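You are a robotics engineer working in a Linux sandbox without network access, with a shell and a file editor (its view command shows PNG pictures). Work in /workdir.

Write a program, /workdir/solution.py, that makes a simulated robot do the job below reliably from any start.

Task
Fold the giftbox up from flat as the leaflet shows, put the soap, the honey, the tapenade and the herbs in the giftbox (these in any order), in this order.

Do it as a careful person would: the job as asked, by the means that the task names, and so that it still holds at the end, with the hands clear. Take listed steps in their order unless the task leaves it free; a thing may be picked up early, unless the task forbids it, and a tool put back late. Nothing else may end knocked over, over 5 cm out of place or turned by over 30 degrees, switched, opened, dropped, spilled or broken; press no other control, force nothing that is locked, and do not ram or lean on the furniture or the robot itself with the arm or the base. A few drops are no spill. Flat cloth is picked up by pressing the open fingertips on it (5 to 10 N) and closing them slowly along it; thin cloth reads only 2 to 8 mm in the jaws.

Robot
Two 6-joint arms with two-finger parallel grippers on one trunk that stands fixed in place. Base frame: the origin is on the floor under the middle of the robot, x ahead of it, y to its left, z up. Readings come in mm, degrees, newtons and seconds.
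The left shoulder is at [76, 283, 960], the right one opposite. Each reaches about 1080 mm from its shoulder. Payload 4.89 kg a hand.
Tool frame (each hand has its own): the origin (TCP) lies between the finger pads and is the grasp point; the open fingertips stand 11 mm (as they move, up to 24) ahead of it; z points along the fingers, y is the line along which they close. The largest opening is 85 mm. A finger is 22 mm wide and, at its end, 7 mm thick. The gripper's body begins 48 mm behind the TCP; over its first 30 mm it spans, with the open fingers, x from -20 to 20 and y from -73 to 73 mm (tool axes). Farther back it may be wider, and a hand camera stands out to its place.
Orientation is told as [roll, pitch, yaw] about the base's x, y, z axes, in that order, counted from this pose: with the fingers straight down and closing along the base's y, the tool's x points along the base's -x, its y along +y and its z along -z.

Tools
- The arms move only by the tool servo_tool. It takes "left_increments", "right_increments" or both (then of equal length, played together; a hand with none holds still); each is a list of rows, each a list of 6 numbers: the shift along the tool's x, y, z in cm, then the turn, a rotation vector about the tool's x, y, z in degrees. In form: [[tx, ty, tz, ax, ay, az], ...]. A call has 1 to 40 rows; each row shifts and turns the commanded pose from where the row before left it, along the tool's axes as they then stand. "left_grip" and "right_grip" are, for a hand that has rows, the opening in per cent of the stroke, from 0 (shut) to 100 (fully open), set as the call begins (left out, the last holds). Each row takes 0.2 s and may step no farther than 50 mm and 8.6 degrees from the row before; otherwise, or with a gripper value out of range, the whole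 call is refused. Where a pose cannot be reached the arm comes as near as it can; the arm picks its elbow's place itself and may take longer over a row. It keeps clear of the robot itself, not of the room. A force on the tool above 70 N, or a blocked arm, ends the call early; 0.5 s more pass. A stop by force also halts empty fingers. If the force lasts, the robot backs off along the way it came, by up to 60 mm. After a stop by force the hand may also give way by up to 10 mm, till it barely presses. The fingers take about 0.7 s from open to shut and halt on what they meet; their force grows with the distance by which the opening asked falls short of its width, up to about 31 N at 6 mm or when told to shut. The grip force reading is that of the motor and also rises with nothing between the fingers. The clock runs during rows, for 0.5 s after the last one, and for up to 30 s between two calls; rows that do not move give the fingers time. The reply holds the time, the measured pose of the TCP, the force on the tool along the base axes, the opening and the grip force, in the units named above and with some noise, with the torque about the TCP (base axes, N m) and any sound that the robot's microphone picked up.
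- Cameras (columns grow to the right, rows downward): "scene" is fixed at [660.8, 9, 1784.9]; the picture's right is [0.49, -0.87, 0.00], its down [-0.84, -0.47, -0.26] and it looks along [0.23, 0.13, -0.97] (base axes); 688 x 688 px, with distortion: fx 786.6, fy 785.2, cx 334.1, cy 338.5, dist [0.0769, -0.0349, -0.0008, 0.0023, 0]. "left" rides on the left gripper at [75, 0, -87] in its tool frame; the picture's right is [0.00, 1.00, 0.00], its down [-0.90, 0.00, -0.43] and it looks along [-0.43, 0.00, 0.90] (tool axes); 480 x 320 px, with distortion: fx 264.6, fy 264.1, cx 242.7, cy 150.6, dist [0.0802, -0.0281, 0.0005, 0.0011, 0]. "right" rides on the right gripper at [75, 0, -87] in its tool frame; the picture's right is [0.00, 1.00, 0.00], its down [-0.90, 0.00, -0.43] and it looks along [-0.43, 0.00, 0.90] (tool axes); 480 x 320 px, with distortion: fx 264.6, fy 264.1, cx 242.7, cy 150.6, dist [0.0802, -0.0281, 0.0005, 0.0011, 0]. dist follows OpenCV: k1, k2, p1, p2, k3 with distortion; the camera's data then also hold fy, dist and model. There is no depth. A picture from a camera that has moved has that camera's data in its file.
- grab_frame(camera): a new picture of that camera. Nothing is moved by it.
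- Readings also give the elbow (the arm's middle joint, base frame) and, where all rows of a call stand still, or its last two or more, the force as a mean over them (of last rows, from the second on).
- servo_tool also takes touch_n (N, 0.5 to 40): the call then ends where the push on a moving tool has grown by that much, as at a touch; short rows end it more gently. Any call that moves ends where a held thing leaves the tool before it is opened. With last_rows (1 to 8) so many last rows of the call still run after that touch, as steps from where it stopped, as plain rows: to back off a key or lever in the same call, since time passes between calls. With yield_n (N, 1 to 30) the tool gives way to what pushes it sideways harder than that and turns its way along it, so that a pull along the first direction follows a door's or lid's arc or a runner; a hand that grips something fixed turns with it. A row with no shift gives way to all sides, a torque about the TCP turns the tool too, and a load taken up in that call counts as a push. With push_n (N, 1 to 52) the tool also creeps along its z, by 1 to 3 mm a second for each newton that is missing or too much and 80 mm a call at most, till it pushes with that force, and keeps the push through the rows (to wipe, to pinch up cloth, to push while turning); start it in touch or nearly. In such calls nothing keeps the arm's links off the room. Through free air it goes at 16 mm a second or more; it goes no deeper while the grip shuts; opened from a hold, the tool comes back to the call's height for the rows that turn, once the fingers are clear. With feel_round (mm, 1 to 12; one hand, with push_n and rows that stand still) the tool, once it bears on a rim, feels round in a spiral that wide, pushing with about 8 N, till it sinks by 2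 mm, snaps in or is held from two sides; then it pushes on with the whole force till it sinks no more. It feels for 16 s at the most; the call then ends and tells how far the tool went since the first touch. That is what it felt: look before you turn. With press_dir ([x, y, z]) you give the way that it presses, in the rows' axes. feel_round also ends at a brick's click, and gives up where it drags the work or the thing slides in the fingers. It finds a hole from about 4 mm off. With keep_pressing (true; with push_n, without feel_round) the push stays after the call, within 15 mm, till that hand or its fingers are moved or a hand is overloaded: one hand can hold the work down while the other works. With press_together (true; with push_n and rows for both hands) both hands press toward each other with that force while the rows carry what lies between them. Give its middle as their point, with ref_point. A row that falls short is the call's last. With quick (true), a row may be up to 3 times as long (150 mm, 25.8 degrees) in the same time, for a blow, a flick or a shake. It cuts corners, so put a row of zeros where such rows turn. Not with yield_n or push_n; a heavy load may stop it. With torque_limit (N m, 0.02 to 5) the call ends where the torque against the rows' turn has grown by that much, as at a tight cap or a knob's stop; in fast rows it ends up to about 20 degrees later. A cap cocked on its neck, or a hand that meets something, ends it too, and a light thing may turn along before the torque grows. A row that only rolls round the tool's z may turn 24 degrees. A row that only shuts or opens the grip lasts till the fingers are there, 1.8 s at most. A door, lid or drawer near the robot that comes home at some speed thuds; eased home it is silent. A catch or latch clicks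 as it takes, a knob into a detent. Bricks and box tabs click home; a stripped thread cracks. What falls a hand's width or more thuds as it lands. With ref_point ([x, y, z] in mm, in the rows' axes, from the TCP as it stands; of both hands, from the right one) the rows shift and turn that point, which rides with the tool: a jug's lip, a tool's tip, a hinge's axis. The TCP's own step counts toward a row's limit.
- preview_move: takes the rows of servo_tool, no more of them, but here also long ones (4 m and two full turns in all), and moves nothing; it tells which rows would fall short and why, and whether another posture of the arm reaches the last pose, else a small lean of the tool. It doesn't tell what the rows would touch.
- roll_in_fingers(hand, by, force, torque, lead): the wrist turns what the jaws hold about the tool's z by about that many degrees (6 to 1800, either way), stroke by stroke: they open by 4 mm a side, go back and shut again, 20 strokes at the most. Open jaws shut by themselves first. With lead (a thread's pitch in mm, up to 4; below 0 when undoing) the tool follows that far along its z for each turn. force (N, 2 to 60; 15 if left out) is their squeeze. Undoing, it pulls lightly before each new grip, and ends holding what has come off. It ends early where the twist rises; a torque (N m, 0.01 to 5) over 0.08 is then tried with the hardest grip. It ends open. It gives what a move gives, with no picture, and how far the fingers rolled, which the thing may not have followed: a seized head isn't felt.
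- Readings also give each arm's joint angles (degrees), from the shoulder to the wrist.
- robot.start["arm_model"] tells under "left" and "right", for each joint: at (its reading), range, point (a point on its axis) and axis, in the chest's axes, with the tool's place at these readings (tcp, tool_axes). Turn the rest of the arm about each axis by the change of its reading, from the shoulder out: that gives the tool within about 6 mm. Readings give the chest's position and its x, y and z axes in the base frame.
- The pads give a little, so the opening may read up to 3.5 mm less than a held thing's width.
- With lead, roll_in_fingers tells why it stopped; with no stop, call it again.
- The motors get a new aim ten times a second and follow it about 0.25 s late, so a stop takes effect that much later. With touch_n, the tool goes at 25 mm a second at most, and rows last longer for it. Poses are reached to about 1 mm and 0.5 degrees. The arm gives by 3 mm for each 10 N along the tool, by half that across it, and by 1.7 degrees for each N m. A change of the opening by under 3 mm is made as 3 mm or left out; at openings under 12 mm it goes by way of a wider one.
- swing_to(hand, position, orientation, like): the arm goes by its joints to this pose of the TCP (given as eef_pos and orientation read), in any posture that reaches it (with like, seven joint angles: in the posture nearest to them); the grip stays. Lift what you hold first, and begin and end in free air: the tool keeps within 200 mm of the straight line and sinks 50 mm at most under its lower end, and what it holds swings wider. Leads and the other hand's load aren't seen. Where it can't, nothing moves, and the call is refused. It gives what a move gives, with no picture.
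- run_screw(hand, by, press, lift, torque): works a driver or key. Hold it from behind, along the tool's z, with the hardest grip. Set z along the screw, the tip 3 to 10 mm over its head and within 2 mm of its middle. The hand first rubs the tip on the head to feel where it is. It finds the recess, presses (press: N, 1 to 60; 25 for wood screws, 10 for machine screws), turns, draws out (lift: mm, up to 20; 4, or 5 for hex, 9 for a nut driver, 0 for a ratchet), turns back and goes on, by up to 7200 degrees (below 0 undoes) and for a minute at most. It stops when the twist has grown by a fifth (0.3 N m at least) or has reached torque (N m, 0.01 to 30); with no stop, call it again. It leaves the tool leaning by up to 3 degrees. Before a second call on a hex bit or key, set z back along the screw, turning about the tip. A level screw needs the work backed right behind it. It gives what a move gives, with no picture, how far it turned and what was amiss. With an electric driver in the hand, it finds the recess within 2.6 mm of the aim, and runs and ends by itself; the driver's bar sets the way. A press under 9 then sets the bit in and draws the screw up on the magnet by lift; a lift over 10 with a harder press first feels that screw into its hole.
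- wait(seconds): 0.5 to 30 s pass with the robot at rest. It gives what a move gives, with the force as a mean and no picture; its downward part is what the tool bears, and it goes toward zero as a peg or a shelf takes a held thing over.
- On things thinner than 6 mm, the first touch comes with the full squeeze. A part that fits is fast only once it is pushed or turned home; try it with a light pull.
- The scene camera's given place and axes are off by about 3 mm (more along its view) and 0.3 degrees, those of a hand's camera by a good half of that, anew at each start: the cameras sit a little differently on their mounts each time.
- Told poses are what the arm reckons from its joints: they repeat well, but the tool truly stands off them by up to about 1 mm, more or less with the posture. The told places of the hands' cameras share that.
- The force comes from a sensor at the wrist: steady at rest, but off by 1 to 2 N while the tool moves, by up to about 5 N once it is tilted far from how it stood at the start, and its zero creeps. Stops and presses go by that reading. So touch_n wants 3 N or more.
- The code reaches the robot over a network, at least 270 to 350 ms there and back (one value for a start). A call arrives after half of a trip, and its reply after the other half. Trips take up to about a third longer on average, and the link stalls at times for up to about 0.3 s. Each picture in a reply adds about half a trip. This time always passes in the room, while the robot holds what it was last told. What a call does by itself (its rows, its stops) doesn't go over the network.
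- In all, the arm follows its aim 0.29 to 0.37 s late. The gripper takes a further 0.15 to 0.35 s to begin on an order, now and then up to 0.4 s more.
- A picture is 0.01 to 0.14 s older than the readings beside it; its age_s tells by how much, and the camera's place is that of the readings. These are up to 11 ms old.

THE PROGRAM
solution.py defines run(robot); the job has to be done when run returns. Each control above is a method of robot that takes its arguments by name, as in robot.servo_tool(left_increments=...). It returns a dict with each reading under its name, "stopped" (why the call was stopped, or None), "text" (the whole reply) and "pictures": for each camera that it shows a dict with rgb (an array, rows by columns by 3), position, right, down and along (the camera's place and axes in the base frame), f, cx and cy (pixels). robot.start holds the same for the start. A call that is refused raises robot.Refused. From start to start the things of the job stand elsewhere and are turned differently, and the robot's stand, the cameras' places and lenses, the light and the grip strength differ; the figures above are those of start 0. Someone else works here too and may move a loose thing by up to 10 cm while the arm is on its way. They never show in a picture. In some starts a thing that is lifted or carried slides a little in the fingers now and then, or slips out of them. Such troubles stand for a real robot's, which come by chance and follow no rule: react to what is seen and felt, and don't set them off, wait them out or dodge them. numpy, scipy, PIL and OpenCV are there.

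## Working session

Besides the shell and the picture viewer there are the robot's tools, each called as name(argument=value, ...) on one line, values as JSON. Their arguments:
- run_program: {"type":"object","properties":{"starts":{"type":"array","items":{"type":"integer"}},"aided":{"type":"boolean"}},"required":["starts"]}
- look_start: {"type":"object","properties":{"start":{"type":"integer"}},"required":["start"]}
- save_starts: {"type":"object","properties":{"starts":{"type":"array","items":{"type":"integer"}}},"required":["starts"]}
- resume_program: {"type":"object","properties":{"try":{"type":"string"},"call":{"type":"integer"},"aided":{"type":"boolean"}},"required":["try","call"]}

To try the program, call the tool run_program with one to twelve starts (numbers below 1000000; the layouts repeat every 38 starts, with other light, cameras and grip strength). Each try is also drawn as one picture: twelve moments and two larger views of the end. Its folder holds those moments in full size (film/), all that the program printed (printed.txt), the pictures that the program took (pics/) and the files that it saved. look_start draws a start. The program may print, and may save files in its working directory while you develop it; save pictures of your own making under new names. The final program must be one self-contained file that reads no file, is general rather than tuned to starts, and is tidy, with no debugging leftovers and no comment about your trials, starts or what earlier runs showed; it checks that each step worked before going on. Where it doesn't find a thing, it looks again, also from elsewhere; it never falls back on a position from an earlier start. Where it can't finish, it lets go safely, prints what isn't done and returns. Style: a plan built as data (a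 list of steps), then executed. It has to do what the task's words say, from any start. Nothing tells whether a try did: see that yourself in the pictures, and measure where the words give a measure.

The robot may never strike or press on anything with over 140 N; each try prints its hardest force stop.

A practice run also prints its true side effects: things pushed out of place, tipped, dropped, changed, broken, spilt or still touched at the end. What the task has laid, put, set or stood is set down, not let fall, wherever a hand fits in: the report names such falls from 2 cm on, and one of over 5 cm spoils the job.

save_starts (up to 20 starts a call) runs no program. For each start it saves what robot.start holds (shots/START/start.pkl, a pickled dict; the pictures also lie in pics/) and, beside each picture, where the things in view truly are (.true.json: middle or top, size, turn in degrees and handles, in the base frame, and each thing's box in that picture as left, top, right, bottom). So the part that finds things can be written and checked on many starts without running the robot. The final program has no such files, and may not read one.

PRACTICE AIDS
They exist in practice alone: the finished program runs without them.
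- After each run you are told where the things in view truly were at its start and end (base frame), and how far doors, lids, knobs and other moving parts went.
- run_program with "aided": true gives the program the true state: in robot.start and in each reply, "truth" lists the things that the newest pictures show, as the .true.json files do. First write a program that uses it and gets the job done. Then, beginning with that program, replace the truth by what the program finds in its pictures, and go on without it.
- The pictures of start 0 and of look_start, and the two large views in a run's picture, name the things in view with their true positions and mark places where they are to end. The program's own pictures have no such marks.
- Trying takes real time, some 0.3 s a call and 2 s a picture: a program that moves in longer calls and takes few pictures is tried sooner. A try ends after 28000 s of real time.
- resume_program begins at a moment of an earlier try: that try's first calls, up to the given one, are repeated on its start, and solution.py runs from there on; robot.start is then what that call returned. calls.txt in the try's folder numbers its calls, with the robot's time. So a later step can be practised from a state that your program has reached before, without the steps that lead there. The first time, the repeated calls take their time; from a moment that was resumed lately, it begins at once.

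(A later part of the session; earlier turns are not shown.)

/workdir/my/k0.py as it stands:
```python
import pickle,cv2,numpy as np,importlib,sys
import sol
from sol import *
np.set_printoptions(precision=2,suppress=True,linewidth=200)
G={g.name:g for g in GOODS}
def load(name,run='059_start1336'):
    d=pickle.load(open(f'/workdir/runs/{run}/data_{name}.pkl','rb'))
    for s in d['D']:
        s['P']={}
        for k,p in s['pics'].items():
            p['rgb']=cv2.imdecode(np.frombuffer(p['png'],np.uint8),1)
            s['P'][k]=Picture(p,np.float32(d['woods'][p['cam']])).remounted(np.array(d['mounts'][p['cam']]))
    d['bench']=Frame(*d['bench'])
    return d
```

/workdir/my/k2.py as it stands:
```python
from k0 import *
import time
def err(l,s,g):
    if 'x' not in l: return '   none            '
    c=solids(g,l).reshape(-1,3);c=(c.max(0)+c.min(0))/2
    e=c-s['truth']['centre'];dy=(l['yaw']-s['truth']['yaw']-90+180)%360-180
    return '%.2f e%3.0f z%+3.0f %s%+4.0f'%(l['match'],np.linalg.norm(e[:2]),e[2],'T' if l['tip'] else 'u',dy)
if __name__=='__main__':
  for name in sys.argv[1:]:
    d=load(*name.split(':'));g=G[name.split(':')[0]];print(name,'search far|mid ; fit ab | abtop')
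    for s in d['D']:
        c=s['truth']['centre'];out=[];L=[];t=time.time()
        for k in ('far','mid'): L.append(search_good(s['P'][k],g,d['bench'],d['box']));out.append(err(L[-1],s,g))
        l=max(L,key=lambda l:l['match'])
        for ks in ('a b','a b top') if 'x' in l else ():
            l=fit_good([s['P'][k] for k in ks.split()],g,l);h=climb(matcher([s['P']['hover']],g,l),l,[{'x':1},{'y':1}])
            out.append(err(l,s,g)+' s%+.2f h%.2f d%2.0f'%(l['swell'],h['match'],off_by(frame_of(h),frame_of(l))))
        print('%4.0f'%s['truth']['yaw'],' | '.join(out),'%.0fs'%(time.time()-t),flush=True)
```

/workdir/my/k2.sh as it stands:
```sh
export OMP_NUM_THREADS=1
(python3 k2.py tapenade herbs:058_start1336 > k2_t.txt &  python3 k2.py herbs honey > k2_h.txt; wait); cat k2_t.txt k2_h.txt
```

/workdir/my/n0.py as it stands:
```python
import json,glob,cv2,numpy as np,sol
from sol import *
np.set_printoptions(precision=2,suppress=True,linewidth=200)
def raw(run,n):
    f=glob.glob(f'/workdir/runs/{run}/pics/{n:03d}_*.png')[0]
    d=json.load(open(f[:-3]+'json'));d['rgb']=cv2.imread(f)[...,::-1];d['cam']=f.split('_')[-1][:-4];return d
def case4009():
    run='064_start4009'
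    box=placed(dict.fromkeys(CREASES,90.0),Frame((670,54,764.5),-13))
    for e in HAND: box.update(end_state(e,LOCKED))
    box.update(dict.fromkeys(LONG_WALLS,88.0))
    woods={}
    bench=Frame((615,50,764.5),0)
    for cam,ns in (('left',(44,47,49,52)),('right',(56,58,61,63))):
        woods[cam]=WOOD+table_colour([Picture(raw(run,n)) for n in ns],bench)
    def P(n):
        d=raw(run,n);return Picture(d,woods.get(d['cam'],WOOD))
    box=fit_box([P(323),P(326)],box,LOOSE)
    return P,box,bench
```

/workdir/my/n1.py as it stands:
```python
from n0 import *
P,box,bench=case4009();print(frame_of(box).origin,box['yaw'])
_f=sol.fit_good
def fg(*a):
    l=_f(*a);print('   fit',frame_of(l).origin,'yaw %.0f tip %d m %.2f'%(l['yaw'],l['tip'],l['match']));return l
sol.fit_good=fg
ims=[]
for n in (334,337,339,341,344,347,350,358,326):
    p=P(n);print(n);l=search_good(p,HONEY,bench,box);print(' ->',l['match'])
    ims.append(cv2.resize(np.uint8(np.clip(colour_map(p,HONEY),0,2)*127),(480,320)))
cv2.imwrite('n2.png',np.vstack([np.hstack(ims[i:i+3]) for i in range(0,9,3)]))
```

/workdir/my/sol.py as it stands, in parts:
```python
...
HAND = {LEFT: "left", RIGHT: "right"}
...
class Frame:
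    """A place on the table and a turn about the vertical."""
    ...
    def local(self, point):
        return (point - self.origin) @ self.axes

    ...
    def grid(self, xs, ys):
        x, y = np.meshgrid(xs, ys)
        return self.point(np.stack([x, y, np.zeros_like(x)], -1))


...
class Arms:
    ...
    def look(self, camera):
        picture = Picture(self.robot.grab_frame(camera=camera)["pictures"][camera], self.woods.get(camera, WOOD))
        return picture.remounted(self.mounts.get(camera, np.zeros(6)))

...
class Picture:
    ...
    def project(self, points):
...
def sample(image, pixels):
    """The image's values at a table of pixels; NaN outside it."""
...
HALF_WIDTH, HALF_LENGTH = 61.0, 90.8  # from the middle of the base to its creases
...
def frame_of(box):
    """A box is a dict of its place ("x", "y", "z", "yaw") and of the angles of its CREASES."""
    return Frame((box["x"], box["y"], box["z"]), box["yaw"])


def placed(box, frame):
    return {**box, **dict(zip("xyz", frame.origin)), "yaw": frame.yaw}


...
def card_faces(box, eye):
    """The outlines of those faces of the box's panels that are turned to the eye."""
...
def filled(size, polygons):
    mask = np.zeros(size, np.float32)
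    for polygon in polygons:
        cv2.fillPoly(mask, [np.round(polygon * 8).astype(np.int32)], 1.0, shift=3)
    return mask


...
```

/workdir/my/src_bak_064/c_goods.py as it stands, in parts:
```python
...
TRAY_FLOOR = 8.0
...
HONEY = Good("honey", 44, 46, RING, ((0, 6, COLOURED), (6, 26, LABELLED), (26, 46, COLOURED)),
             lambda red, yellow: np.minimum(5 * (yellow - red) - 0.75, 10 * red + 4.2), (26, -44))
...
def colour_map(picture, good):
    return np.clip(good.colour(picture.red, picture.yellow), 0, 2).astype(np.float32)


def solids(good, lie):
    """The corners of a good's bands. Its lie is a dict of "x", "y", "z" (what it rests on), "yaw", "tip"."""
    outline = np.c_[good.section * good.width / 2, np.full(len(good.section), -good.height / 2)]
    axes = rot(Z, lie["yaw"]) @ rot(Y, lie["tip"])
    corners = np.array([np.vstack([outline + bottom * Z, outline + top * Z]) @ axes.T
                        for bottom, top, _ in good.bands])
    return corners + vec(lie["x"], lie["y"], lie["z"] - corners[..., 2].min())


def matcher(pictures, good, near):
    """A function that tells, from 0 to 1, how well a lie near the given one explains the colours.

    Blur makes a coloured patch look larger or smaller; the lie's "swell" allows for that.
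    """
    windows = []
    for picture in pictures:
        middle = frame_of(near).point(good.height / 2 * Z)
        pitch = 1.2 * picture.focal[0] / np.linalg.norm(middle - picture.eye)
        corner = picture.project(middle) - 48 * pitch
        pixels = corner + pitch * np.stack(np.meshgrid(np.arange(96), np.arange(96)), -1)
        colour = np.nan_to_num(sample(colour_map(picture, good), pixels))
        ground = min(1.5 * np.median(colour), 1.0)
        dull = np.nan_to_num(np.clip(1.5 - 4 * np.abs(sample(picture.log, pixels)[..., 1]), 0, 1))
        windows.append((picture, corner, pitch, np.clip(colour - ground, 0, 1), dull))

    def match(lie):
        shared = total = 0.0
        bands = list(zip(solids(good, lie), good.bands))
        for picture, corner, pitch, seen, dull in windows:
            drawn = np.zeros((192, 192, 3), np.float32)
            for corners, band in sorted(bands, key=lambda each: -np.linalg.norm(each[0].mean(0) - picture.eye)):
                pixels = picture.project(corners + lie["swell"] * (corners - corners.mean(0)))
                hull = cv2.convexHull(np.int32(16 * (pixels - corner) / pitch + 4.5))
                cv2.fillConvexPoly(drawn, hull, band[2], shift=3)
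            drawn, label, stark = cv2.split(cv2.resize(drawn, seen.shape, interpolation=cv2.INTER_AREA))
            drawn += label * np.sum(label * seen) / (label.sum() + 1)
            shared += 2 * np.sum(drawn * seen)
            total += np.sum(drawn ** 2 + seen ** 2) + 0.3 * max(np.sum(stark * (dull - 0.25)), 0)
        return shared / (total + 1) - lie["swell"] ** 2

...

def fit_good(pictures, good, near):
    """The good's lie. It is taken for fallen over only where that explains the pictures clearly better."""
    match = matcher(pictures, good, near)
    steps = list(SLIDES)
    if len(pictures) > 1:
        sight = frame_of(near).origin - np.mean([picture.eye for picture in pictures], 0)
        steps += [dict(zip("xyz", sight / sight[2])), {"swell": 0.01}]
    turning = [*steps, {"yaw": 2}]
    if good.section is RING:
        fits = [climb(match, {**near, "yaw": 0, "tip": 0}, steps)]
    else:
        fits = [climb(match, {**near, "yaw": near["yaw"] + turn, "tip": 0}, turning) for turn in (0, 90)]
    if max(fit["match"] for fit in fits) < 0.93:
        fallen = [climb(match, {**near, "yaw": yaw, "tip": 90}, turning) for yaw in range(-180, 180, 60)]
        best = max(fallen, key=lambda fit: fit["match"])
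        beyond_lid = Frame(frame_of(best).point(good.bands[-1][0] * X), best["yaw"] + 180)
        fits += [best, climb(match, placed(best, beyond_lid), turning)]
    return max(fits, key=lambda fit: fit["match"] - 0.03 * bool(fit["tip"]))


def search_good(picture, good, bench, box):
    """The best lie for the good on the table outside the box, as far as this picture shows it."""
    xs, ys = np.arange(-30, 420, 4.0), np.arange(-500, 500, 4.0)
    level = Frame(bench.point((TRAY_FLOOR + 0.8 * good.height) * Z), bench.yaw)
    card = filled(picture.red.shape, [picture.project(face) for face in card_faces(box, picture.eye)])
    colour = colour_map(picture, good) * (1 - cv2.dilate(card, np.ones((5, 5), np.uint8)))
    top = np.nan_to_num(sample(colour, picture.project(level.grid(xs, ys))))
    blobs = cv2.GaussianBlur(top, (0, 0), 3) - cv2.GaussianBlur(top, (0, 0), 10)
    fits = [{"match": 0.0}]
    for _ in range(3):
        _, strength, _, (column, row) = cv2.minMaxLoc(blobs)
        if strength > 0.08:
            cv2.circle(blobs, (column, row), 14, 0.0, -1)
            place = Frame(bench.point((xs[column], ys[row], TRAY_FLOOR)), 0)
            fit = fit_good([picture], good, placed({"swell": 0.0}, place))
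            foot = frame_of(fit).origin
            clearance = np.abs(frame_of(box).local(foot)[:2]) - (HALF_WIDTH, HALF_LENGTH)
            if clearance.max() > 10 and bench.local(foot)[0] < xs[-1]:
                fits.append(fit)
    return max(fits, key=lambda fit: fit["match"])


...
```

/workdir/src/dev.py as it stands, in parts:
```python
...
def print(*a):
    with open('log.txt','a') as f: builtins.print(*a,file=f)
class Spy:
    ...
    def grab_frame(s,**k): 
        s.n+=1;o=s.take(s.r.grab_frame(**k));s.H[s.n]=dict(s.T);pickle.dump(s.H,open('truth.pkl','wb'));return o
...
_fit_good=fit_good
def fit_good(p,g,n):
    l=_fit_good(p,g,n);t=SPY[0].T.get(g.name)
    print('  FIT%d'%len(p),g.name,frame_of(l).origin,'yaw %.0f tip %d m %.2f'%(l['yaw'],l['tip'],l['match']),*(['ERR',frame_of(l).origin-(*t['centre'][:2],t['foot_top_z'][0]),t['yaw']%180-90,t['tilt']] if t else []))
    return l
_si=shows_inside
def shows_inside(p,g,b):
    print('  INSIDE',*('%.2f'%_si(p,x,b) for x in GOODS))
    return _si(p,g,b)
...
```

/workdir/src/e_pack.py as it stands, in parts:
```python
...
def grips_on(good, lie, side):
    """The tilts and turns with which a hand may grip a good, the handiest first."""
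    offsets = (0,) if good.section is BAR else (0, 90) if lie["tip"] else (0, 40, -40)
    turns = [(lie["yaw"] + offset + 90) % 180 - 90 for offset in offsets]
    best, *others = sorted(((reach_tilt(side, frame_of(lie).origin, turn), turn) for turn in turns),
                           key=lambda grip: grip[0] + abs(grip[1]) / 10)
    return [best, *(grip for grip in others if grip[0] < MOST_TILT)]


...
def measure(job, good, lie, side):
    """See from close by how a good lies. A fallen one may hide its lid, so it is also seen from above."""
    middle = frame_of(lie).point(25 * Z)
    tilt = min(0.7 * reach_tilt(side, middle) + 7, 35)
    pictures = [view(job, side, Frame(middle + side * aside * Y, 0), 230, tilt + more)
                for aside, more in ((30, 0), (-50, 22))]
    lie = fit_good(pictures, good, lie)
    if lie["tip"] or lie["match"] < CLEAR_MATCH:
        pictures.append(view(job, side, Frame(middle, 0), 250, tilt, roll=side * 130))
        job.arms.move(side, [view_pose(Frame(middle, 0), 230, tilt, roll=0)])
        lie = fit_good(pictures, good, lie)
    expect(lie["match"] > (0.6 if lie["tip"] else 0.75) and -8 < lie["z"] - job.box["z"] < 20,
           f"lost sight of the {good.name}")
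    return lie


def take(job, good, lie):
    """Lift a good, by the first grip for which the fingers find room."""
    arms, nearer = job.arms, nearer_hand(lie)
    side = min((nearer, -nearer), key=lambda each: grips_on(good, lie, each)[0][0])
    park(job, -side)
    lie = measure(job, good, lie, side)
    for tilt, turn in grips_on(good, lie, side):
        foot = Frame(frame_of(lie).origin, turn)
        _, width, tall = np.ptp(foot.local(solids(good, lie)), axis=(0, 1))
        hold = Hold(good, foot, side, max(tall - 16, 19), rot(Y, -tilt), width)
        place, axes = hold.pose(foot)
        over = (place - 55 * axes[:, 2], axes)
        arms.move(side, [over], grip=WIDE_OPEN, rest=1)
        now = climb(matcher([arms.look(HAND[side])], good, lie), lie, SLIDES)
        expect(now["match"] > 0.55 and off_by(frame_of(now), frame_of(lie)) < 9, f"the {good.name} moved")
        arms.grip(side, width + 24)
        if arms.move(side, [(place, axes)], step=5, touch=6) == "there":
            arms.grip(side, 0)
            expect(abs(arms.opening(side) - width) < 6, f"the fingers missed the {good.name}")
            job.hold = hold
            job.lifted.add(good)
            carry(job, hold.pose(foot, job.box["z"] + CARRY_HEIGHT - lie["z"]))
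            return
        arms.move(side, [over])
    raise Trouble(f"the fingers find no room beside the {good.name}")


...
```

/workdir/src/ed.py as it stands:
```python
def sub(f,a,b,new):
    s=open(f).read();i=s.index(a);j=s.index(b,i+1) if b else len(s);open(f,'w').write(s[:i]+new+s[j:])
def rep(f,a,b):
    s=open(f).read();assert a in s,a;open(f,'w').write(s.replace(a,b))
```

```bash
cd /workdir/src && cat ed.py && python3 - <<'E'
from ed import *
rep('c_goods.py','''def solids(good, lie):''','''def card_map(picture, box):
    """1 where the picture shows the box's card, which has the honey's colour, and 0 elsewhere."""
    cover = filled(picture.red.shape, [picture.project(face) for face in card_faces(box, picture.eye)])
    return cv2.dilate(cover, np.ones((7, 7), np.uint8)) * (colour_map(picture, HONEY) > 0)


def solids(good, lie):''')
rep('c_goods.py','def matcher(pictures, good, near):','def matcher(pictures, good, near, box):')
rep('c_goods.py','''    Blur makes a coloured patch look larger or smaller; the lie's "swell" allows for that.
''','''    The box may hide a part of the good. Blur makes a coloured patch look larger or smaller;
    the lie's "swell" allows for that.
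''')
rep('c_goods.py','''        colour = np.nan_to_num(sample(colour_map(picture, good), pixels))
''','''        card = np.nan_to_num(sample(card_map(picture, box), pixels))
        colour = np.nan_to_num(sample(colour_map(picture, good), pixels)) * (card == 0)
''')
rep('c_goods.py','np.clip(colour - ground, 0, 1), dull))','np.clip(colour - ground, 0, 1), dull, 1 - 0.7 * card))')
rep('c_goods.py','for picture, corner, pitch, seen, dull in windows:','for picture, corner, pitch, seen, dull, weight in windows:')
rep('c_goods.py','total += np.sum(drawn ** 2 + seen ** 2) + 0.3 * max(np.sum(stark * (dull - 0.25)), 0)',
 'total += np.sum(weight * drawn ** 2 + seen ** 2) + 0.3 * max(np.sum(weight * stark * (dull - 0.25)), 0)')
rep('c_goods.py','def fit_good(pictures, good, near):','def fit_good(pictures, good, near, box):')
rep('c_goods.py','match = matcher(pictures, good, near)','match = matcher(pictures, good, near, box)')
sub('c_goods.py','def search_good','def shows_inside','''def search_good(picture, good, bench, box):
    """The best lie for the good on the table outside the box, as far as this picture shows it."""
    def possible(place):
        clearance = np.abs(frame_of(box).local(place)[:2]) - (HALF_WIDTH, HALF_LENGTH)
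        return clearance.max() > 10 and bench.local(place)[0] < 415

    places = bench.grid(np.arange(-30, 480, 4.0), np.arange(-500, 500, 4.0)) + TRAY_FLOOR * Z
    colour = colour_map(picture, good) * (1 - card_map(picture, box))
    top = np.nan_to_num(sample(colour, picture.project(places + 0.8 * good.height * Z)))
    blobs = cv2.GaussianBlur(top, (0, 0), 3) - cv2.GaussianBlur(top, (0, 0), 10)
    peaks = (blobs > 0.08) & (blobs == cv2.dilate(blobs, np.ones((21, 21), np.uint8)))
    leads = [place for place in places[peaks][np.argsort(-blobs[peaks])] if possible(place)]
    fits = [fit_good([picture], good, placed({"swell": 0.0}, Frame(place, 0)), box) for place in leads[:3]]
    return max((fit for fit in fits if possible(frame_of(fit).origin)),
               key=lambda fit: fit["match"], default={"match": 0.0})


''')
s=open('e_pack.py').read()
s=s.replace('fit_good(pictures, good, lie)','fit_good(pictures, good, lie, job.box)').replace('matcher([arms.look(HAND[side])], good, lie)','matcher([arms.look(HAND[side])], good, lie, job.box)').replace('(0, 40, -40)\n    turns','(0, 40, -40, 90)\n    turns')
open('e_pack.py','w').write(s)
s=open('dev.py').read()
s=s.replace('def fit_good(p,g,n):\n    l=_fit_good(p,g,n)','def fit_good(p,g,n,b):\n    l=_fit_good(p,g,n,b)');open('dev.py','w').write(s)
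E
diff e_pack.py ../my/src_bak_064/e_pack.py; python3 build.py dev && cd ../my && sed -i "s/fit_good(\[s\['P'\]\[k\] for k in ks.split()\],g,l)/fit_good([s['P'][k] for k in ks.split()],g,l,d['box'])/; s/matcher(\[s\['P'\]\['hover'\]\],g,l)/matcher([s['P']['hover']],g,l,d['box'])/" k2.py && sed -i 's/Frame((615,50/Frame((630,50/' n0.py && python3 -W ignore n1.py; cp k2_t.txt k2_t.old; cp k2_h.txt k2_h.old; time bash k2.sh
```

```text
def sub(f,a,b,new):
    s=open(f).read();i=s.index(a);j=s.index(b,i+1) if b else len(s);open(f,'w').write(s[:i]+new+s[j:])
def rep(f,a,b):
    s=open(f).read();assert a in s,a;open(f,'w').write(s.replace(a,b))
38c38
<     offsets = (0,) if good.section is BAR else (0, 90) if lie["tip"] else (0, 40, -40, 90)
---
>     offsets = (0,) if good.section is BAR else (0, 90) if lie["tip"] else (0, 40, -40)
83c83
<     lie = fit_good(pictures, good, lie, job.box)
---
>     lie = fit_good(pictures, good, lie)
87c87
<         lie = fit_good(pictures, good, lie, job.box)
---
>         lie = fit_good(pictures, good, lie)
106c106
<         now = climb(matcher([arms.look(HAND[side])], good, lie, job.box), lie, SLIDES)
---
>         now = climb(matcher([arms.look(HAND[side])], good, lie), lie, SLIDES)
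[668.59  52.96 764.5 ] -13.567444175347525
334
   fit [760.5 -34.5 772.5] yaw -10 tip 90 m 0.84
 -> 0.8352756
337
   fit [1072.5   -54.02  772.5 ] yaw 60 tip 90 m 0.77
   fit [1070.42   11.75  772.5 ] yaw 67 tip 90 m 0.75
   fit [758.  -45.5 772.5] yaw -11 tip 90 m 0.84
 -> 0.8440031
339
   fit [759.  -29.5 772.5] yaw -6 tip 90 m 0.77
   fit [689.  158.  772.5] yaw 166 tip 90 m 0.55
 -> 0.77199143
341
   fit [1074.   -48.   772.5] yaw 108 tip 90 m 0.73
   fit [1074.5   -9.   772.5] yaw 113 tip 90 m 0.74
   fit [761.  -37.  772.5] yaw -12 tip 90 m 0.84
 -> 0.8352393
344
   fit [760.5 -37.5 772.5] yaw -12 tip 90 m 0.88
   fit [1080.   -78.5  772.5] yaw 0 tip 0 m 0.66
   fit [1081.5  -22.5  772.5] yaw 0 tip 0 m 0.62
 -> 0.88117945
347
   fit [1071.   -64.5  772.5] yaw 0 tip 0 m 0.68
   fit [1071.   -18.   772.5] yaw 0 tip 0 m 0.65
   fit [759.  -43.  772.5] yaw -12 tip 90 m 0.87
 -> 0.8679436
350
   fit [1077.5  -73.5  772.5] yaw 0 tip 0 m 0.62
   fit [1078.5  -10.   772.5] yaw 0 tip 0 m 0.58
   fit [758.5 -43.  772.5] yaw -10 tip 90 m 0.92
 -> 0.9219829
358
   fit [760.  -38.5 772.5] yaw -9 tip 90 m 0.84
 -> 0.83957607
326
   fit [1050.   -49.   772.5] yaw 119 tip 90 m 0.58
   fit [1052.     4.   772.5] yaw 123 tip 90 m 0.61
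   fit [760.5 -37.  772.5] yaw -10 tip 90 m 0.83
 -> 0.8252562
tapenade search far|mid ; fit ab | abtop
 180    none             | 0.87 e  3 z +9 T  +2 | 0.93 e  1 z -1 T  +0 s-0.06 h0.95 d 0 | 0.93 e  1 z -1 T  +0 s-0.04 h0.95 d 0 2s
-144 0.57 e  3 z +1 T +12 | 0.51 e  5 z +1 T +24 | 0.75 e  3 z -0 T  +4 s+0.01 h0.92 d 0 | 0.78 e  2 z -1 T  +2 s+0.03 h0.92 d 0 2s
-108 0.72 e  3 z +1 T  +5 | 0.64 e  4 z +1 T +10 | 0.65 e  2 z -1 T  +5 s+0.00 h0.83 d 0 | 0.71 e  1 z -3 T  +2 s+0.01 h0.83 d 1 1s
 -72 0.84 e  2 z +1 T  -1 | 0.76 e  2 z +1 T  -6 | 0.89 e  1 z -2 T  -4 s-0.04 h0.85 d 1 | 0.88 e  1 z -1 T  -2 s-0.03 h0.85 d 0 2s
 -36 0.87 e  2 z +1 T  +5 | 0.84 e  2 z +1 T  +5 | 0.92 e  1 z -2 T  -2 s-0.05 h0.94 d 2 | 0.93 e  1 z -0 T  -2 s-0.07 h0.93 d 1 2s
   0 0.84 e  3 z +1 T  -7 | 0.80 e  3 z +1 T  -9 | 0.89 e  3 z +1 T  -7 s-0.04 h0.89 d 1 | 0.88 e  2 z +1 T  -6 s-0.06 h0.90 d 1 2s
  36 0.90 e  2 z +1 T -10 | 0.89 e  4 z +1 T -14 | 0.93 e  2 z -2 T  -6 s-0.07 h0.90 d 2 | 0.92 e  1 z -1 T  -1 s-0.09 h0.91 d 2 2s
  72 0.88 e  1 z +1 T  -9 | 0.87 e  5 z +1 T -22 | 0.93 e  3 z -2 T  -3 s-0.07 h0.97 d 0 | 0.92 e  1 z -1 T  -1 s-0.08 h0.97 d 0 2s
 108 0.91 e  2 z +1 T +10 | 0.90 e  3 z +1 T +12 | 0.97 e  1 z -1 T  -1 s-0.09 h0.97 d 0 | 0.95 e  1 z +0 T  +0 s-0.08 h0.98 d 1 2s
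 144 0.76 e  4 z +1 T +10 | 0.77 e  6 z +1 T +14 | 0.86 e  6 z -1 T +12 s-0.12 h0.84 d 4 | 0.79 e  5 z +2 T  +8 s-0.10 h0.87 d 0 2s
-180 0.83 e  3 z +1 T  +1 | 0.76 e  3 z +1 T  +2 | 0.90 e  2 z -0 T  +4 s-0.03 h0.91 d 1 | 0.88 e  2 z -0 T  +3 s-0.01 h0.92 d 1 2s
herbs:058_start1336 search far|mid ; fit ab | abtop
 180    none             | 0.92 e  3 z +8 T  +2 | 0.93 e  4 z +2 T-180 s-0.07 h0.92 d 1 | 0.93 e  4 z +2 T-180 s-0.06 h0.92 d 1 2s
-176 0.94 e  5 z +0 T-180 | 0.94 e  0 z +0 T  -4 | 0.91 e  0 z +0 T  +0 s-0.02 h0.91 d 0 | 0.92 e  5 z +0 T+179 s-0.02 h0.92 d 1 2s
-136 0.78 e  3 z +0 T  +0 | 0.74 e  3 z +0 T  +0 | 0.77 e  1 z -1 T  +2 s-0.01 h0.69 d 0 | 0.83 e  0 z -1 T  +1 s-0.00 h0.69 d 1 2s
herbs search far|mid ; fit ab | abtop
 180    none             | 0.92 e  3 z +8 T  +2 | 0.92 e  1 z +1 T  +0 s-0.07 h0.91 d 0 | 0.92 e  1 z +1 T  +1 s-0.06 h0.90 d 1 2s
-144 0.85 e  1 z +0 T  +6 | 0.81 e  2 z +0 T  +3 | 0.84 e  1 z -1 T  +4 s-0.03 h0.87 d 3 | 0.87 e  1 z -1 T  +2 s-0.00 h0.86 d 3 2s
-107 0.86 e  3 z +1 T  +3 | 0.85 e  3 z +1 T  +4 | 0.88 e  0 z -1 T  +2 s-0.01 h0.88 d 0 | 0.86 e  0 z -1 T  +1 s-0.01 h0.88 d 0 2s
-109 0.83 e  3 z +0 T  +5 | 0.83 e  3 z +0 T  +1 | 0.85 e  1 z -2 T  +3 s-0.02 h0.87 d 1 | 0.85 e  0 z -2 T  +2 s-0.02 h0.87 d 1 3s
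 -98 0.86 e  2 z +0 T  +3 | 0.85 e  3 z +0 T  +2 | 0.87 e  0 z -2 T  +1 s+0.00 h0.89 d 1 | 0.86 e  0 z -2 T  +1 s-0.01 h0.90 d 1 3s
 -98 0.86 e 34 z +0 T-151 | 0.87 e 32 z +0 T-117 | 0.77 e  5 z -6 u  +8 s-0.08 h0.81 d 1 | 0.82 e  2 z -1 T  +4 s-0.07 h0.89 d 3 3s
 -73 0.91 e  2 z +0 T  +2 | 0.90 e  3 z +0 T  -1 | 0.89 e  1 z +0 T  +1 s-0.05 h0.90 d 0 | 0.88 e  1 z -0 T  +1 s-0.06 h0.90 d 0 3s
 -36 0.79 e 15 z +7 u -54 | 0.78 e 18 z +7 u -54 | 0.75 e  7 z -9 u -54 s+0.07 h0.65 d 6 | 0.85 e  1 z -0 T  +2 s-0.02 h0.75 d 1 3s
   1 0.85 e  9 z +0 T +12 | 0.86 e  7 z +0 T  +8 | 0.80 e  2 z -0 T  -3 s-0.04 h0.80 d 1 | 0.85 e  1 z +0 T  -1 s-0.04 h0.80 d 1 2s
  36 0.87 e  1 z +0 T  +2 | 0.85 e  2 z +0 T  +2 | 0.88 e  3 z -2 T  +2 s-0.04 h0.80 d 4 | 0.89 e  0 z -1 T  -2 s-0.03 h0.81 d 0 3s
  72 0.89 e  1 z +0 T  +1 | 0.90 e  2 z +0 T  +4 | 0.93 e  1 z -1 T  +1 s-0.02 h0.96 d 0 | 0.91 e  1 z -1 T  +1 s-0.02 h0.96 d 0 2s
honey search far|mid ; fit ab | abtop
   1 0.68 e129 z +9 T+175 | 0.81 e  2 z +9 T  -3 | 0.78 e  1 z -1 T  -4 s+0.02 h0.76 d 0 | 0.73 e  2 z -1 T  -3 s+0.03 h0.76 d 1 2s
 -36 0.91 e  1 z +1 T  -4 | 0.92 e  0 z +1 T  -2 | 0.91 e  0 z +2 T  -2 s+0.00 h0.86 d 2 | 0.89 e  1 z +1 T  -2 s+0.02 h0.85 d 2 3s
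 -70 0.91 e  1 z +1 T  -2 | 0.91 e  1 z +1 T  -1 | 0.92 e  1 z +1 T  -1 s+0.01 h0.91 d 1 | 0.89 e  2 z +1 T  -2 s+0.01 h0.91 d 0 3s
-107 0.90 e  2 z +1 T  -2 | 0.91 e  2 z +1 T  -3 | 0.91 e  1 z +1 T  +1 s+0.00 h0.92 d 1 | 0.88 e  2 z -0 T  -2 s+0.01 h0.92 d 1 3s
-142 0.87 e  1 z +1 T  +0 | 0.87 e  1 z +1 T  +1 | 0.87 e  1 z -0 T  +1 s-0.01 h0.87 d 1 | 0.85 e  1 z -0 T  +0 s-0.01 h0.87 d 1 3s
-179 0.90 e  2 z +1 T  -1 | 0.90 e  2 z +1 T  -2 | 0.90 e  1 z -1 T  +2 s-0.01 h0.88 d 1 | 0.88 e  0 z -1 T  +1 s-0.03 h0.88 d 1 3s
 146 0.93 e  0 z +1 T  +2 | 0.94 e  2 z +1 T  +4 | 0.93 e  1 z -1 T  +2 s-0.02 h0.97 d 2 | 0.90 e  1 z -1 T  +1 s-0.02 h0.97 d 1 2s
 110 0.93 e  0 z +1 T  +2 | 0.93 e  1 z +1 T  +5 | 0.93 e  0 z -0 T  +2 s-0.01 h0.92 d 1 | 0.90 e  0 z -0 T  +0 s-0.01 h0.92 d 0 3s
  74 0.89 e  0 z +1 T  -3 | 0.90 e  0 z +1 T  -1 | 0.91 e  1 z -1 T  -2 s-0.01 h0.92 d 0 | 0.88 e  1 z -1 T  -1 s-0.01 h0.92 d 0 3s
  37 0.87 e  0 z +1 T  -5 | 0.88 e  0 z +1 T  -4 | 0.92 e  0 z -0 T  -5 s-0.02 h0.86 d 0 | 0.88 e  1 z -1 T  -3 s-0.02 h0.87 d 1 3s
   1 0.85 e  1 z +1 T  -4 | 0.86 e  1 z +1 T  -5 | 0.86 e  1 z +1 T  -3 s+0.01 h0.84 d 1 | 0.86 e  2 z -1 T  -3 s+0.01 h0.85 d 0 3s
real	0m58.061s
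user	1m24.842s
sys	0m1.080s
```

```bash
cd /workdir/my && grep -A1 "^honey" k2_h.old; cat > n2.py <<'E'
from k0 import *
d=load('honey');s=d['D'][0];print(d['bench'].origin,s['truth']['centre'])
_f=sol.fit_good
def fg(*a):
    l=_f(*a);print('   lead',frame_of(a[2]).origin,'fit',frame_of(l).origin,'yaw %.0f tip %d m %.2f'%(l['yaw'],l['tip'],l['match']));return l
sol.fit_good=fg
for k in ('far','mid'): search_good(s['P'][k],HONEY,d['bench'],d['box']);print()
cv2.imwrite('n3.png',np.hstack([s['pics'][k]['rgb'][...,::-1] for k in ('far','mid')]))
E
python3 -W ignore n2.py
```

```text
honey search far|mid ; fit ab | abtop
   1 0.68 e129 z +9 T+175 | 0.81 e  2 z +9 T  -3 | 0.78 e  1 z -1 T  -4 s+0.02 h0.76 d 0 | 0.73 e  2 z -1 T  -3 s+0.03 h0.76 d 1 3s
[680.97  50.15 766.  ] [754.0, 263.0, 787.0]
   lead [874.26 238.84 774.  ] fit [882.26 253.84 774.  ] yaw -94 tip 90 m 0.68

   lead [754.9  276.91 774.  ] fit [752.9  261.91 774.  ] yaw 88 tip 90 m 0.81
```

View /workdir/my/n3.png

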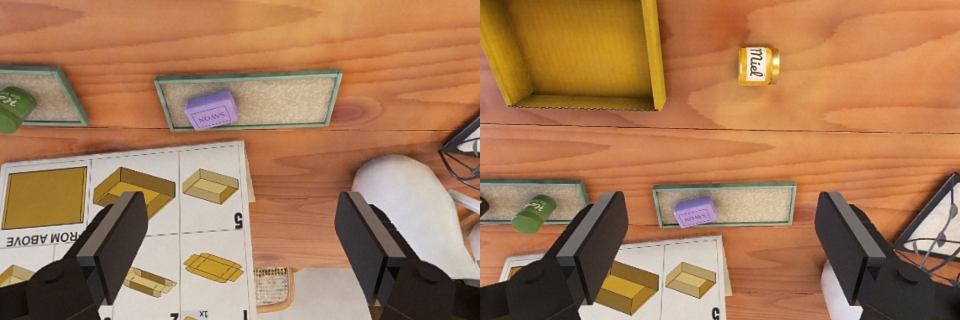

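run_program(starts=[4009], aided=true)

```text
start 4009: the program ran to its end; ended at 738 s after 330 calls; force stops 0; side effects: none; picture: runs/065_start4009/film.png
truly, at the start (base frame, mm): giftbox middle [731.0, 15.0, 766.0], turned -98.0 degrees; soap middle [915.0, 248.0, 786.0], turned 103.0 degrees; giftbox inside top [735.0, 14.0, 767.0], turned -98.0 degrees; honey middle [911.0, 138.0, 796.0], turned 88.0 degrees; tapenade middle [936.0, -142.0, 796.0], turned -91.0 degrees; herbs middle [938.0, -32.0, 798.0], turned -91.0 degrees; giftbox right inner wall middle [708.0, -145.0, 766.0], turned to 0.0 degrees (shut 90.0, open 0.0); giftbox right wall top middle [712.0, -121.0, 766.0], turned to 0.0 degrees (shut 90.0, open 0.0); giftbox right outer wall middle [715.0, -97.0, 766.0], turned to 0.0 degrees (shut 90.0, open 0.0); giftbox right back ear middle [796.0, -111.0, 766.0], turned to 0.0 degrees (shut 90.0, open 0.0); giftbox right front ear middle [634.0, -88.0, 766.0], turned to 0.0 degrees (shut 90.0, open 0.0); giftbox left front ear middle [666.0, 140.0, 766.0], turned to 0.0 degrees (shut 90.0, open 0.0); giftbox left inner wall middle [754.0, 174.0, 766.0], turned to 0.0 degrees (shut 90.0, open 0.0); giftbox left wall top middle [750.0, 151.0, 766.0], turned to 0.0 degrees (shut 90.0, open 0.0); giftbox left outer wall middle [747.0, 126.0, 766.0], turned to 0.0 degrees (shut 90.0, open 0.0); gift tray middle [937.0, -82.0, 771.0], turned -91.0 degrees
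truly, at the end (base frame, mm): giftbox middle [691.0, 49.0, 766.0], turned 89.0 degrees; soap middle [716.0, 76.0, 780.0], turned 88.0 degrees; giftbox inside top [687.0, 49.0, 767.0], turned 89.0 degrees; honey middle [716.0, 5.0, 790.0], turned 87.0 degrees; tapenade middle [663.0, 5.0, 790.0], turned -92.0 degrees; herbs middle [665.0, 85.0, 792.0], turned -92.0 degrees; giftbox left wall top middle [690.0, -39.0, 810.0], turned to 89.0 degrees (shut 90.0, open 0.0); giftbox right wall top middle [693.0, 138.0, 810.0], turned to 88.5 degrees (shut 90.0, open 0.0); giftbox left back ear middle [655.0, -39.0, 787.0], turned to 89.5 degrees (shut 90.0, open 0.0); giftbox left outer wall middle [690.0, -42.0, 788.0], turned to 89.4 degrees (shut 90.0, open 0.0); giftbox right outer wall middle [693.0, 140.0, 788.0], turned to 89.4 degrees (shut 90.0, open 0.0); giftbox left inner wall middle [690.0, -37.0, 788.0], turned to 90.0 degrees (shut 90.0, open 0.0); giftbox left front ear middle [724.0, -40.0, 787.0], turned to 89.5 degrees (shut 90.0, open 0.0); giftbox back wall middle [630.0, 51.0, 788.0], turned to 89.7 degrees (shut 90.0, open 0.0); giftbox front wall middle [752.0, 48.0, 788.0], turned to 89.9 degrees (shut 90.0, open 0.0)
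truly, parts that move: giftbox right inner wall turns from 90 (shut) to 0 (open) degrees: 0 at the start, 0 to 105.3 on the way, 90.6 at the end; giftbox right wall top turns from 90 (shut) to 0 (open) degrees: 0 at the start, 0 to 103.6 on the way, 88.5 at the end; giftbox right outer wall turns from 90 (shut) to 0 (open) degrees: 0 at the start, 0 to 90.1 on the way, 89.4 at the end; giftbox right back ear turns from 90 (shut) to 0 (open) degrees: 0 at the start, -12.2 to 160 on the way, 89.5 at the end; giftbox right front ear turns from 90 (shut) to 0 (open) degrees: 0 at the start, -10.1 to 155.3 on the way, 89.5 at the end; giftbox left front ear turns from 90 (shut) to 0 (open) degrees: 0 at the start, -10.1 to 158.2 on the way, 89.5 at the end; giftbox left inner wall turns from 90 (shut) to 0 (open) degrees: 0 at the start, 0 to 92.8 on the way, 90 at the end; giftbox left wall top turns from 90 (shut) to 0 (open) degrees: 0 at the start, 0 to 103.4 on the way, 89 at the end
```

```bash
cd /workdir/runs && awk '/STEP 17/,0' 065_start4009/log.txt | cut -c1-170 | head -90; grep -l -i "slipped\|left the tool" */log.txt */printed.txt
```

```text
STEP 17 put the soap in the giftbox call 227 t 541.2
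 .228 r [ 581.1 -299.7  999. ] F [-0.3  1.   0.7] w 84.7 oF -0.2 
 .229 l [ 817.1  211.2 1023.9] F [ 0.2  0.8 -0.8] w 85.1 oF 0.4 
  FIT1 soap [914.6 247.5 773. ] yaw 13 tip 0 m 0.98 ERR [-0.4 -0.5  0. ] 13.0 0
 .231 l [921.1 277.  937.2] F [ 0.4 -0.1 -0.1] w 85.1 oF -0.1 
 .233 l [868.3 197.2 928.9] F [ 0.4  0.8 -1.3] w 85.1 oF 0.0 
  FIT2 soap [914.6 248.1 772. ] yaw 13 tip 0 m 0.99 ERR [-0.4  0.1 -1. ] 13.0 0
 .235 l [914.6 248.7 851.5] F [0.2 0.  0.3] w 85.1 oF 0.3 
  JOINT 235 l 3 37.8
 .237 l [914.5 248.6 851.6] F [0.1 0.1 0.1] w 85.1 oF -0.1 
  JOINT 237 l 3 37.9
 .238 l [914.7 248.6 796.5] F [-0.1  0.2  0. ] w 85.1 oF -0.3 
 .239 l [914.7 248.6 796.8] F [0.2 0.4 0.2] w 64.9 oF -0.1 
 .240 l [914.9 247.9 861.3] F [ 0.   0.1 -1.2] w 64.9 oF 0.0 
  JOINT 240 l 3 36.7
 .241 l [716.   75.7 863. ] F [ 0.4  0.3 -0.5] w 64.9 oF -0.2 
 .242 r [ 651.4 -230.9 1007.3] F [-1.5 -0.3 -0.5] w 84.7 oF -0.7 
  WATCH q0.91 [689.4  47.1 765. ] -1.8 w-1=88 w+1=88 o+1=90 o-1=90 ERR [-1.6 -1.9  0. ] -0.8
 .244 l [716.5  76.  790.4] F [-0.2 -0.4  1. ] w 64.9 oF -0.4 touch
 .245 l [716.5  76.  790.5] F [0.2 0.1 0.1] w 73.3 oF -0.4 
 .246 l [716.4  75.9 880.6] F [ 0.4  0.  -0.4] w 73.3 oF -0.5 
 .247 r [ 580.1 -300.7 1000.5] F [-0.1  0.9 -0.1] w 84.7 oF -0.4 
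 .248 l [ 615.   -25.6 1028.5] F [ 0.5  0.7 -0.8] w 85.1 oF -0.5 
 .250 l [ 710.5  123.7 1038.5] F [ 0.3 -0.4  0.1] w 85.1 oF -0.1 
  SURVEYl q0.97 [690.6  48.5 765. ] -0.9 w-1=88 w+1=88 o+1=90 o-1=90 ERR [-0.4 -0.5  0. ] 0.1 BW=90 FW=90 LBE=90 LFE=90 LIW=90 LOW=89 LWT=89 RBE=90 RIW=91 ROW=89 RWT=88
 .252 l [733.8  47.9 965.8] F [0.2 0.1 0.6] w 85.1 oF 0.4 
  INSIDE 1.00 0.03 0.00 0.00
STEP 18 put the honey in the giftbox call 253 t 590.7
 .254 l [ 818.1  212.7 1024. ] F [-0.1  0.2 -1. ] w 85.1 oF 0.2 
  FIT1 honey [910.5 138.3 773. ] yaw 0 tip 0 m 0.98 ERR [-0.5  0.3  0. ] -2.0 0
  FIT1 honey [1076.9  -13.3  773. ] yaw 0 tip 0 m 0.72 ERR [ 165.9 -151.3    0. ] -2.0 0
  FIT1 honey [1068.3  -69.3  773. ] yaw 89 tip 90 m 0.82 ERR [ 157.3 -207.3    0. ] -2.0 0
 .256 l [916.9 168.1 937.2] F [-0.3  0.1  0. ] w 85.1 oF -0.3 
  JOINT 256 l 3 33.6
 .258 l [864.7  88.5 929. ] F [ 0.4  0.5 -1. ] w 85.1 oF -0.4 
  FIT2 honey [910.2 138.8 773.5] yaw 0 tip 0 m 0.98 ERR [-0.8  0.8  0.5] -2.0 0
 .260 l [910.  138.7 868.7] F [0.4 0.  0.3] w 85.1 oF 0.1 
  JOINT 260 l 3 24.1
 .262 l [910.  138.6 868.5] F [ 0.4 -0.1  0.3] w 68.0 oF 0.3 
  JOINT 262 l 3 24.1
 .263 l [910.4 138.8 813.3] F [0.2 0.1 0.2] w 68.0 oF 0.2 
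  JOINT 263 l 3 29.1
 .264 l [910.4 138.8 813.4] F [0.3 0.  0.3] w 44.0 oF 0.1 
  JOINT 264 l 3 29.2
 .265 l [909.9 138.5 876.6] F [ 0.1  0.3 -1.5] w 44.0 oF -0.1 
  JOINT 265 l 3 23.1
 .266 l [715.    4.8 877.3] F [ 0.3  0.2 -1.4] w 44.0 oF 0.1 
 .267 r [ 650.7 -231.2 1006.6] F [-1.4  0.2 -0.8] w 84.7 oF -1.3 
  WATCH q0.95 [689.7  47.5 765. ] -1.6 w-1=88 w+1=88 o+1=90 o-1=90 ERR [-1.3 -1.5  0. ] -0.6
 .269 l [715.4   4.8 807.1] F [0.9 0.1 1.1] w 44.0 oF -0.6 touch
 .270 l [715.3   4.8 807.1] F [0.6 0.  0.4] w 51.9 oF -0.7 
 .271 l [715.5   4.8 897.5] F [ 0.   0.  -0.8] w 51.9 oF -0.7 
 .272 r [ 579.8 -299.8 1000.8] F [0.6 0.7 0. ] w 84.7 oF -0.7 
 .273 l [ 615.7  -26.8 1027.8] F [ 0.7  0.1 -0.8] w 84.7 oF -0.4 
 .275 l [ 710.5  124.2 1038.7] F [ 0.  -0.2  0.4] w 84.7 oF -0.6 
  SURVEYl q0.97 [690.6  48.7 765. ] -0.9 w-1=88 w+1=88 o+1=90 o-1=90 ERR [-0.4 -0.3  0. ] 0.1 BW=90 FW=90 LBE=90 LFE=90 LIW=90 LOW=89 LWT=89 RBE=90 RIW=91 ROW=89 RWT=88
 .277 l [733.6  47.5 965.2] F [0.6 0.1 0.6] w 84.7 oF 0.1 
  INSIDE 1.00 1.00 0.00 0.01
STEP 19 put the tapenade in the giftbox call 278 t 637.2
 .279 l [ 581.4  401.  1000.8] F [0.7 0.  0. ] w 84.7 oF -0.4 
 .280 r [ 810.  -126.8 1024.4] F [-1.8  0.8  0.1] w 84.7 oF 0.3 
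  FIT1 tapenade [ 934.5 -142.2  773. ] yaw 0 tip 0 m 0.92 ERR [-1.5 -0.2  0. ] -1.0 0
 .282 r [ 930.7 -172.7  937.6] F [-0.6  1.4  0.4] w 84.7 oF 0.2 
  JOINT 282 r 3 36.9
 .284 r [879.6 -92.5 925.7] F [-2.   1.6  0.8] w 84.7 oF 0.1 
  FIT2 tapenade [ 935.5 -141.8  771.5] yaw 0 tip 0 m 0.98 ERR [-0.5  0.2 -1.5] -1.0 0
 .286 r [ 929.7 -141.9  866.4] F [-0.9  1.2  0.1] w 84.7 oF 0.1 
  JOINT 286 r 3 29.7
 .288 r [ 929.6 -141.8  866.5] F [-0.8  0.9  0.2] w 67.5 oF 0.1 
  JOINT 288 r 3 29.8
 .289 r [ 935.1 -142.4  811.9] F [-0.7  1.   0.3] w 67.5 oF 0.2 
  JOINT 289 r 3 31.2
 .290 r [ 935.  -142.3  811.7] F [-0.5  0.8  0.2] w 44.0 oF 0.3 
  JOINT 290 r 3 31.2
 .291 r [ 933.6 -141.4  876.5] F [-0.5  0.5 -1.5] w 44.0 oF 0.1 
  JOINT 291 r 3 26.3
 .292 r [661.5   4.8 876.1] F [-0.2  0.8 -1.2] w 44.0 oF 0.1 
 .293 l [ 650.8  328.3 1006.4] F [1.4 0.  0.1] w 84.7 oF -1.3 
  WATCH q0.91 [691.5  51.5 765. ] -0.3 w-1=88 w+1=88 o+1=90 o-1=90 ERR [0.5 2.5 0. ] 0.7
 .295 r [662.    5.  805.4] F [-0.8  1.1  0.5] w 44.0 oF -0.1 touch
 .296 r [662.    5.  805.4] F [-0.8  0.6  0. ] w 51.9 oF 0.0 
 .297 r [661.7   5.  895.4] F [-0.6  0.7  0. ] w 51.9 oF 0.0 
 .298 l [580.4 400.7 999.7] F [ 0.8 -0.2  0.1] w 84.7 oF -0.2 
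 .299 r [ 614.7  124.1 1027.7] F [-0.8  0.8 -0.1] w 85.1 oF 0.0 
 .301 r [ 710.5  -26.1 1038.7] F [-0.1  0.3 -0.1] w 84.7 oF 0.2 
  SURVEYr q1.00 [690.1  49.  765. ] -1.3 w-1=88 w+1=88 o+1=90 o-1=90 ERR [-0.9  0.   0. ] -0.3 BW=90 FW=90 LBE=90 LFE=90 LIW=90 LOW=89 LWT=89 RBE=90 RIW=91 ROW=89 RWT=88
 .303 r [733.1  47.8 966. ] F [ 0.5 -0.1 -0.3] w 84.7 oF 0.0 
  JOINT 303 r 3 30.9
  INSIDE 1.00 1.00 1.00 0.00
STEP 20 put the herbs in the giftbox call 304 t 687.5
013_start0/log.txt
014_start0/log.txt
016_start0/log.txt
021_start0/log.txt
022_start0/log.txt
024_start1/log.txt
025_start1/log.txt
025_start11/log.txt
026_start2/log.txt
027_start16/log.txt
027_start20/log.txt
027_start24/log.txt
027_start29/log.txt
027_start33/log.txt
027_start7/log.txt
028_start11/log.txt
028_start13/log.txt
028_start20/log.txt
029_start29/log.txt
030_start16/log.txt
030_start22/log.txt
030_start24/log.txt
030_start33/log.txt
030_start4/log.txt
030_start5/log.txt
030_start8/log.txt
030_start9/log.txt
033_start24/log.txt
037_start24/log.txt
038_start10/log.txt
038_start12/log.txt
038_start14/log.txt
038_start15/log.txt
038_start5/log.txt
038_start8/log.txt
039_start12/log.txt
040_start12/log.txt
041_start12/log.txt
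042_start12/log.txt
042_start17/log.txt
042_start18/log.txt
042_start21/log.txt
042_start23/log.txt
042_start25/log.txt
043_start26/log.txt
043_start27/log.txt
043_start28/log.txt
043_start30/log.txt
043_start31/log.txt
044_start32/log.txt
044_start34/log.txt
044_start35/log.txt
044_start36/log.txt
044_start37/log.txt
049_start1179/log.txt
049_start1336/log.txt
055_start1336/log.txt
056_start1336/log.txt
059_start1336/log.txt
062_start1179/log.txt
063_start31/log.txt
065_start4009/log.txt
048_start1140/printed.txt
048_start1336/printed.txt
064_start4009/printed.txt
```

```bash
cd /workdir/runs && grep -H "slipped out" */log.txt */printed.txt | grep -v "Trouble when.*log" | cut -c1-150; for r in 049_start1179 049_start1336 062_start1179 063_start31; do grep -B5 -m1 "slipped out" $r/log.txt | cut -c1-220; done
cat > /workdir/solution.py <<'E'
def run(robot):
    print(robot.start['text'])
    for c in ('scene','left'):
        o=robot.grab_frame(camera=c)
        t=o.get('truth') or []
        if isinstance(t,dict): t=t.get('things',t)
        for x in t:
            if x['name'] in('honey','giftbox'): print(x['name'],x['centre'],x.get('yaw'),x.get('tilt'))
E
head -3 064_start4009/calls.txt
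```

```text
028_start20/log.txt:  TROUBLE Trouble('the soap slipped out')
028_start20/log.txt:Trouble when trying to put the soap in the giftbox: the soap slipped out.
038_start15/log.txt:  TROUBLE Trouble('the soap slipped out')
038_start15/log.txt:Trouble when trying to put the soap in the giftbox: the soap slipped out.
042_start17/log.txt:  TROUBLE Trouble('the herbs slipped out')
042_start17/log.txt:Trouble when trying to put the herbs in the giftbox: the herbs slipped out.
043_start28/log.txt:  TROUBLE Trouble('the tapenade slipped out')
043_start28/log.txt:Trouble when trying to put the tapenade in the giftbox: the tapenade slipped out.
055_start1336/log.txt:  TROUBLE Trouble('the tapenade slipped out')
055_start1336/log.txt:Trouble when trying to put the tapenade in the giftbox: the tapenade slipped out.
056_start1336/log.txt:  TROUBLE Trouble('the honey slipped out')
056_start1336/log.txt:Trouble when trying to put the honey in the giftbox: the honey slipped out.
056_start1336/log.txt:  TROUBLE Trouble('the herbs slipped out')
056_start1336/log.txt:Trouble when trying to put the herbs in the giftbox: the herbs slipped out.
059_start1336/log.txt:TROUBLE the herbs slipped out
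059_start1336/log.txt:TROUBLE the herbs slipped out
059_start1336/log.txt:TROUBLE the herbs slipped out
048_start1140/printed.txt:Trouble when trying to put the honey in the giftbox: the honey slipped out.
048_start1140/printed.txt:Trouble when trying to put the honey in the giftbox: the honey slipped out.
048_start1336/printed.txt:Trouble when trying to put the herbs in the giftbox: the herbs slipped out.
064_start4009/printed.txt:Trouble when trying to put the honey in the giftbox: the honey slipped out.
1 2.0 s servo_tool
2 5.0 s servo_tool
3 5.4 s grab_frame
```

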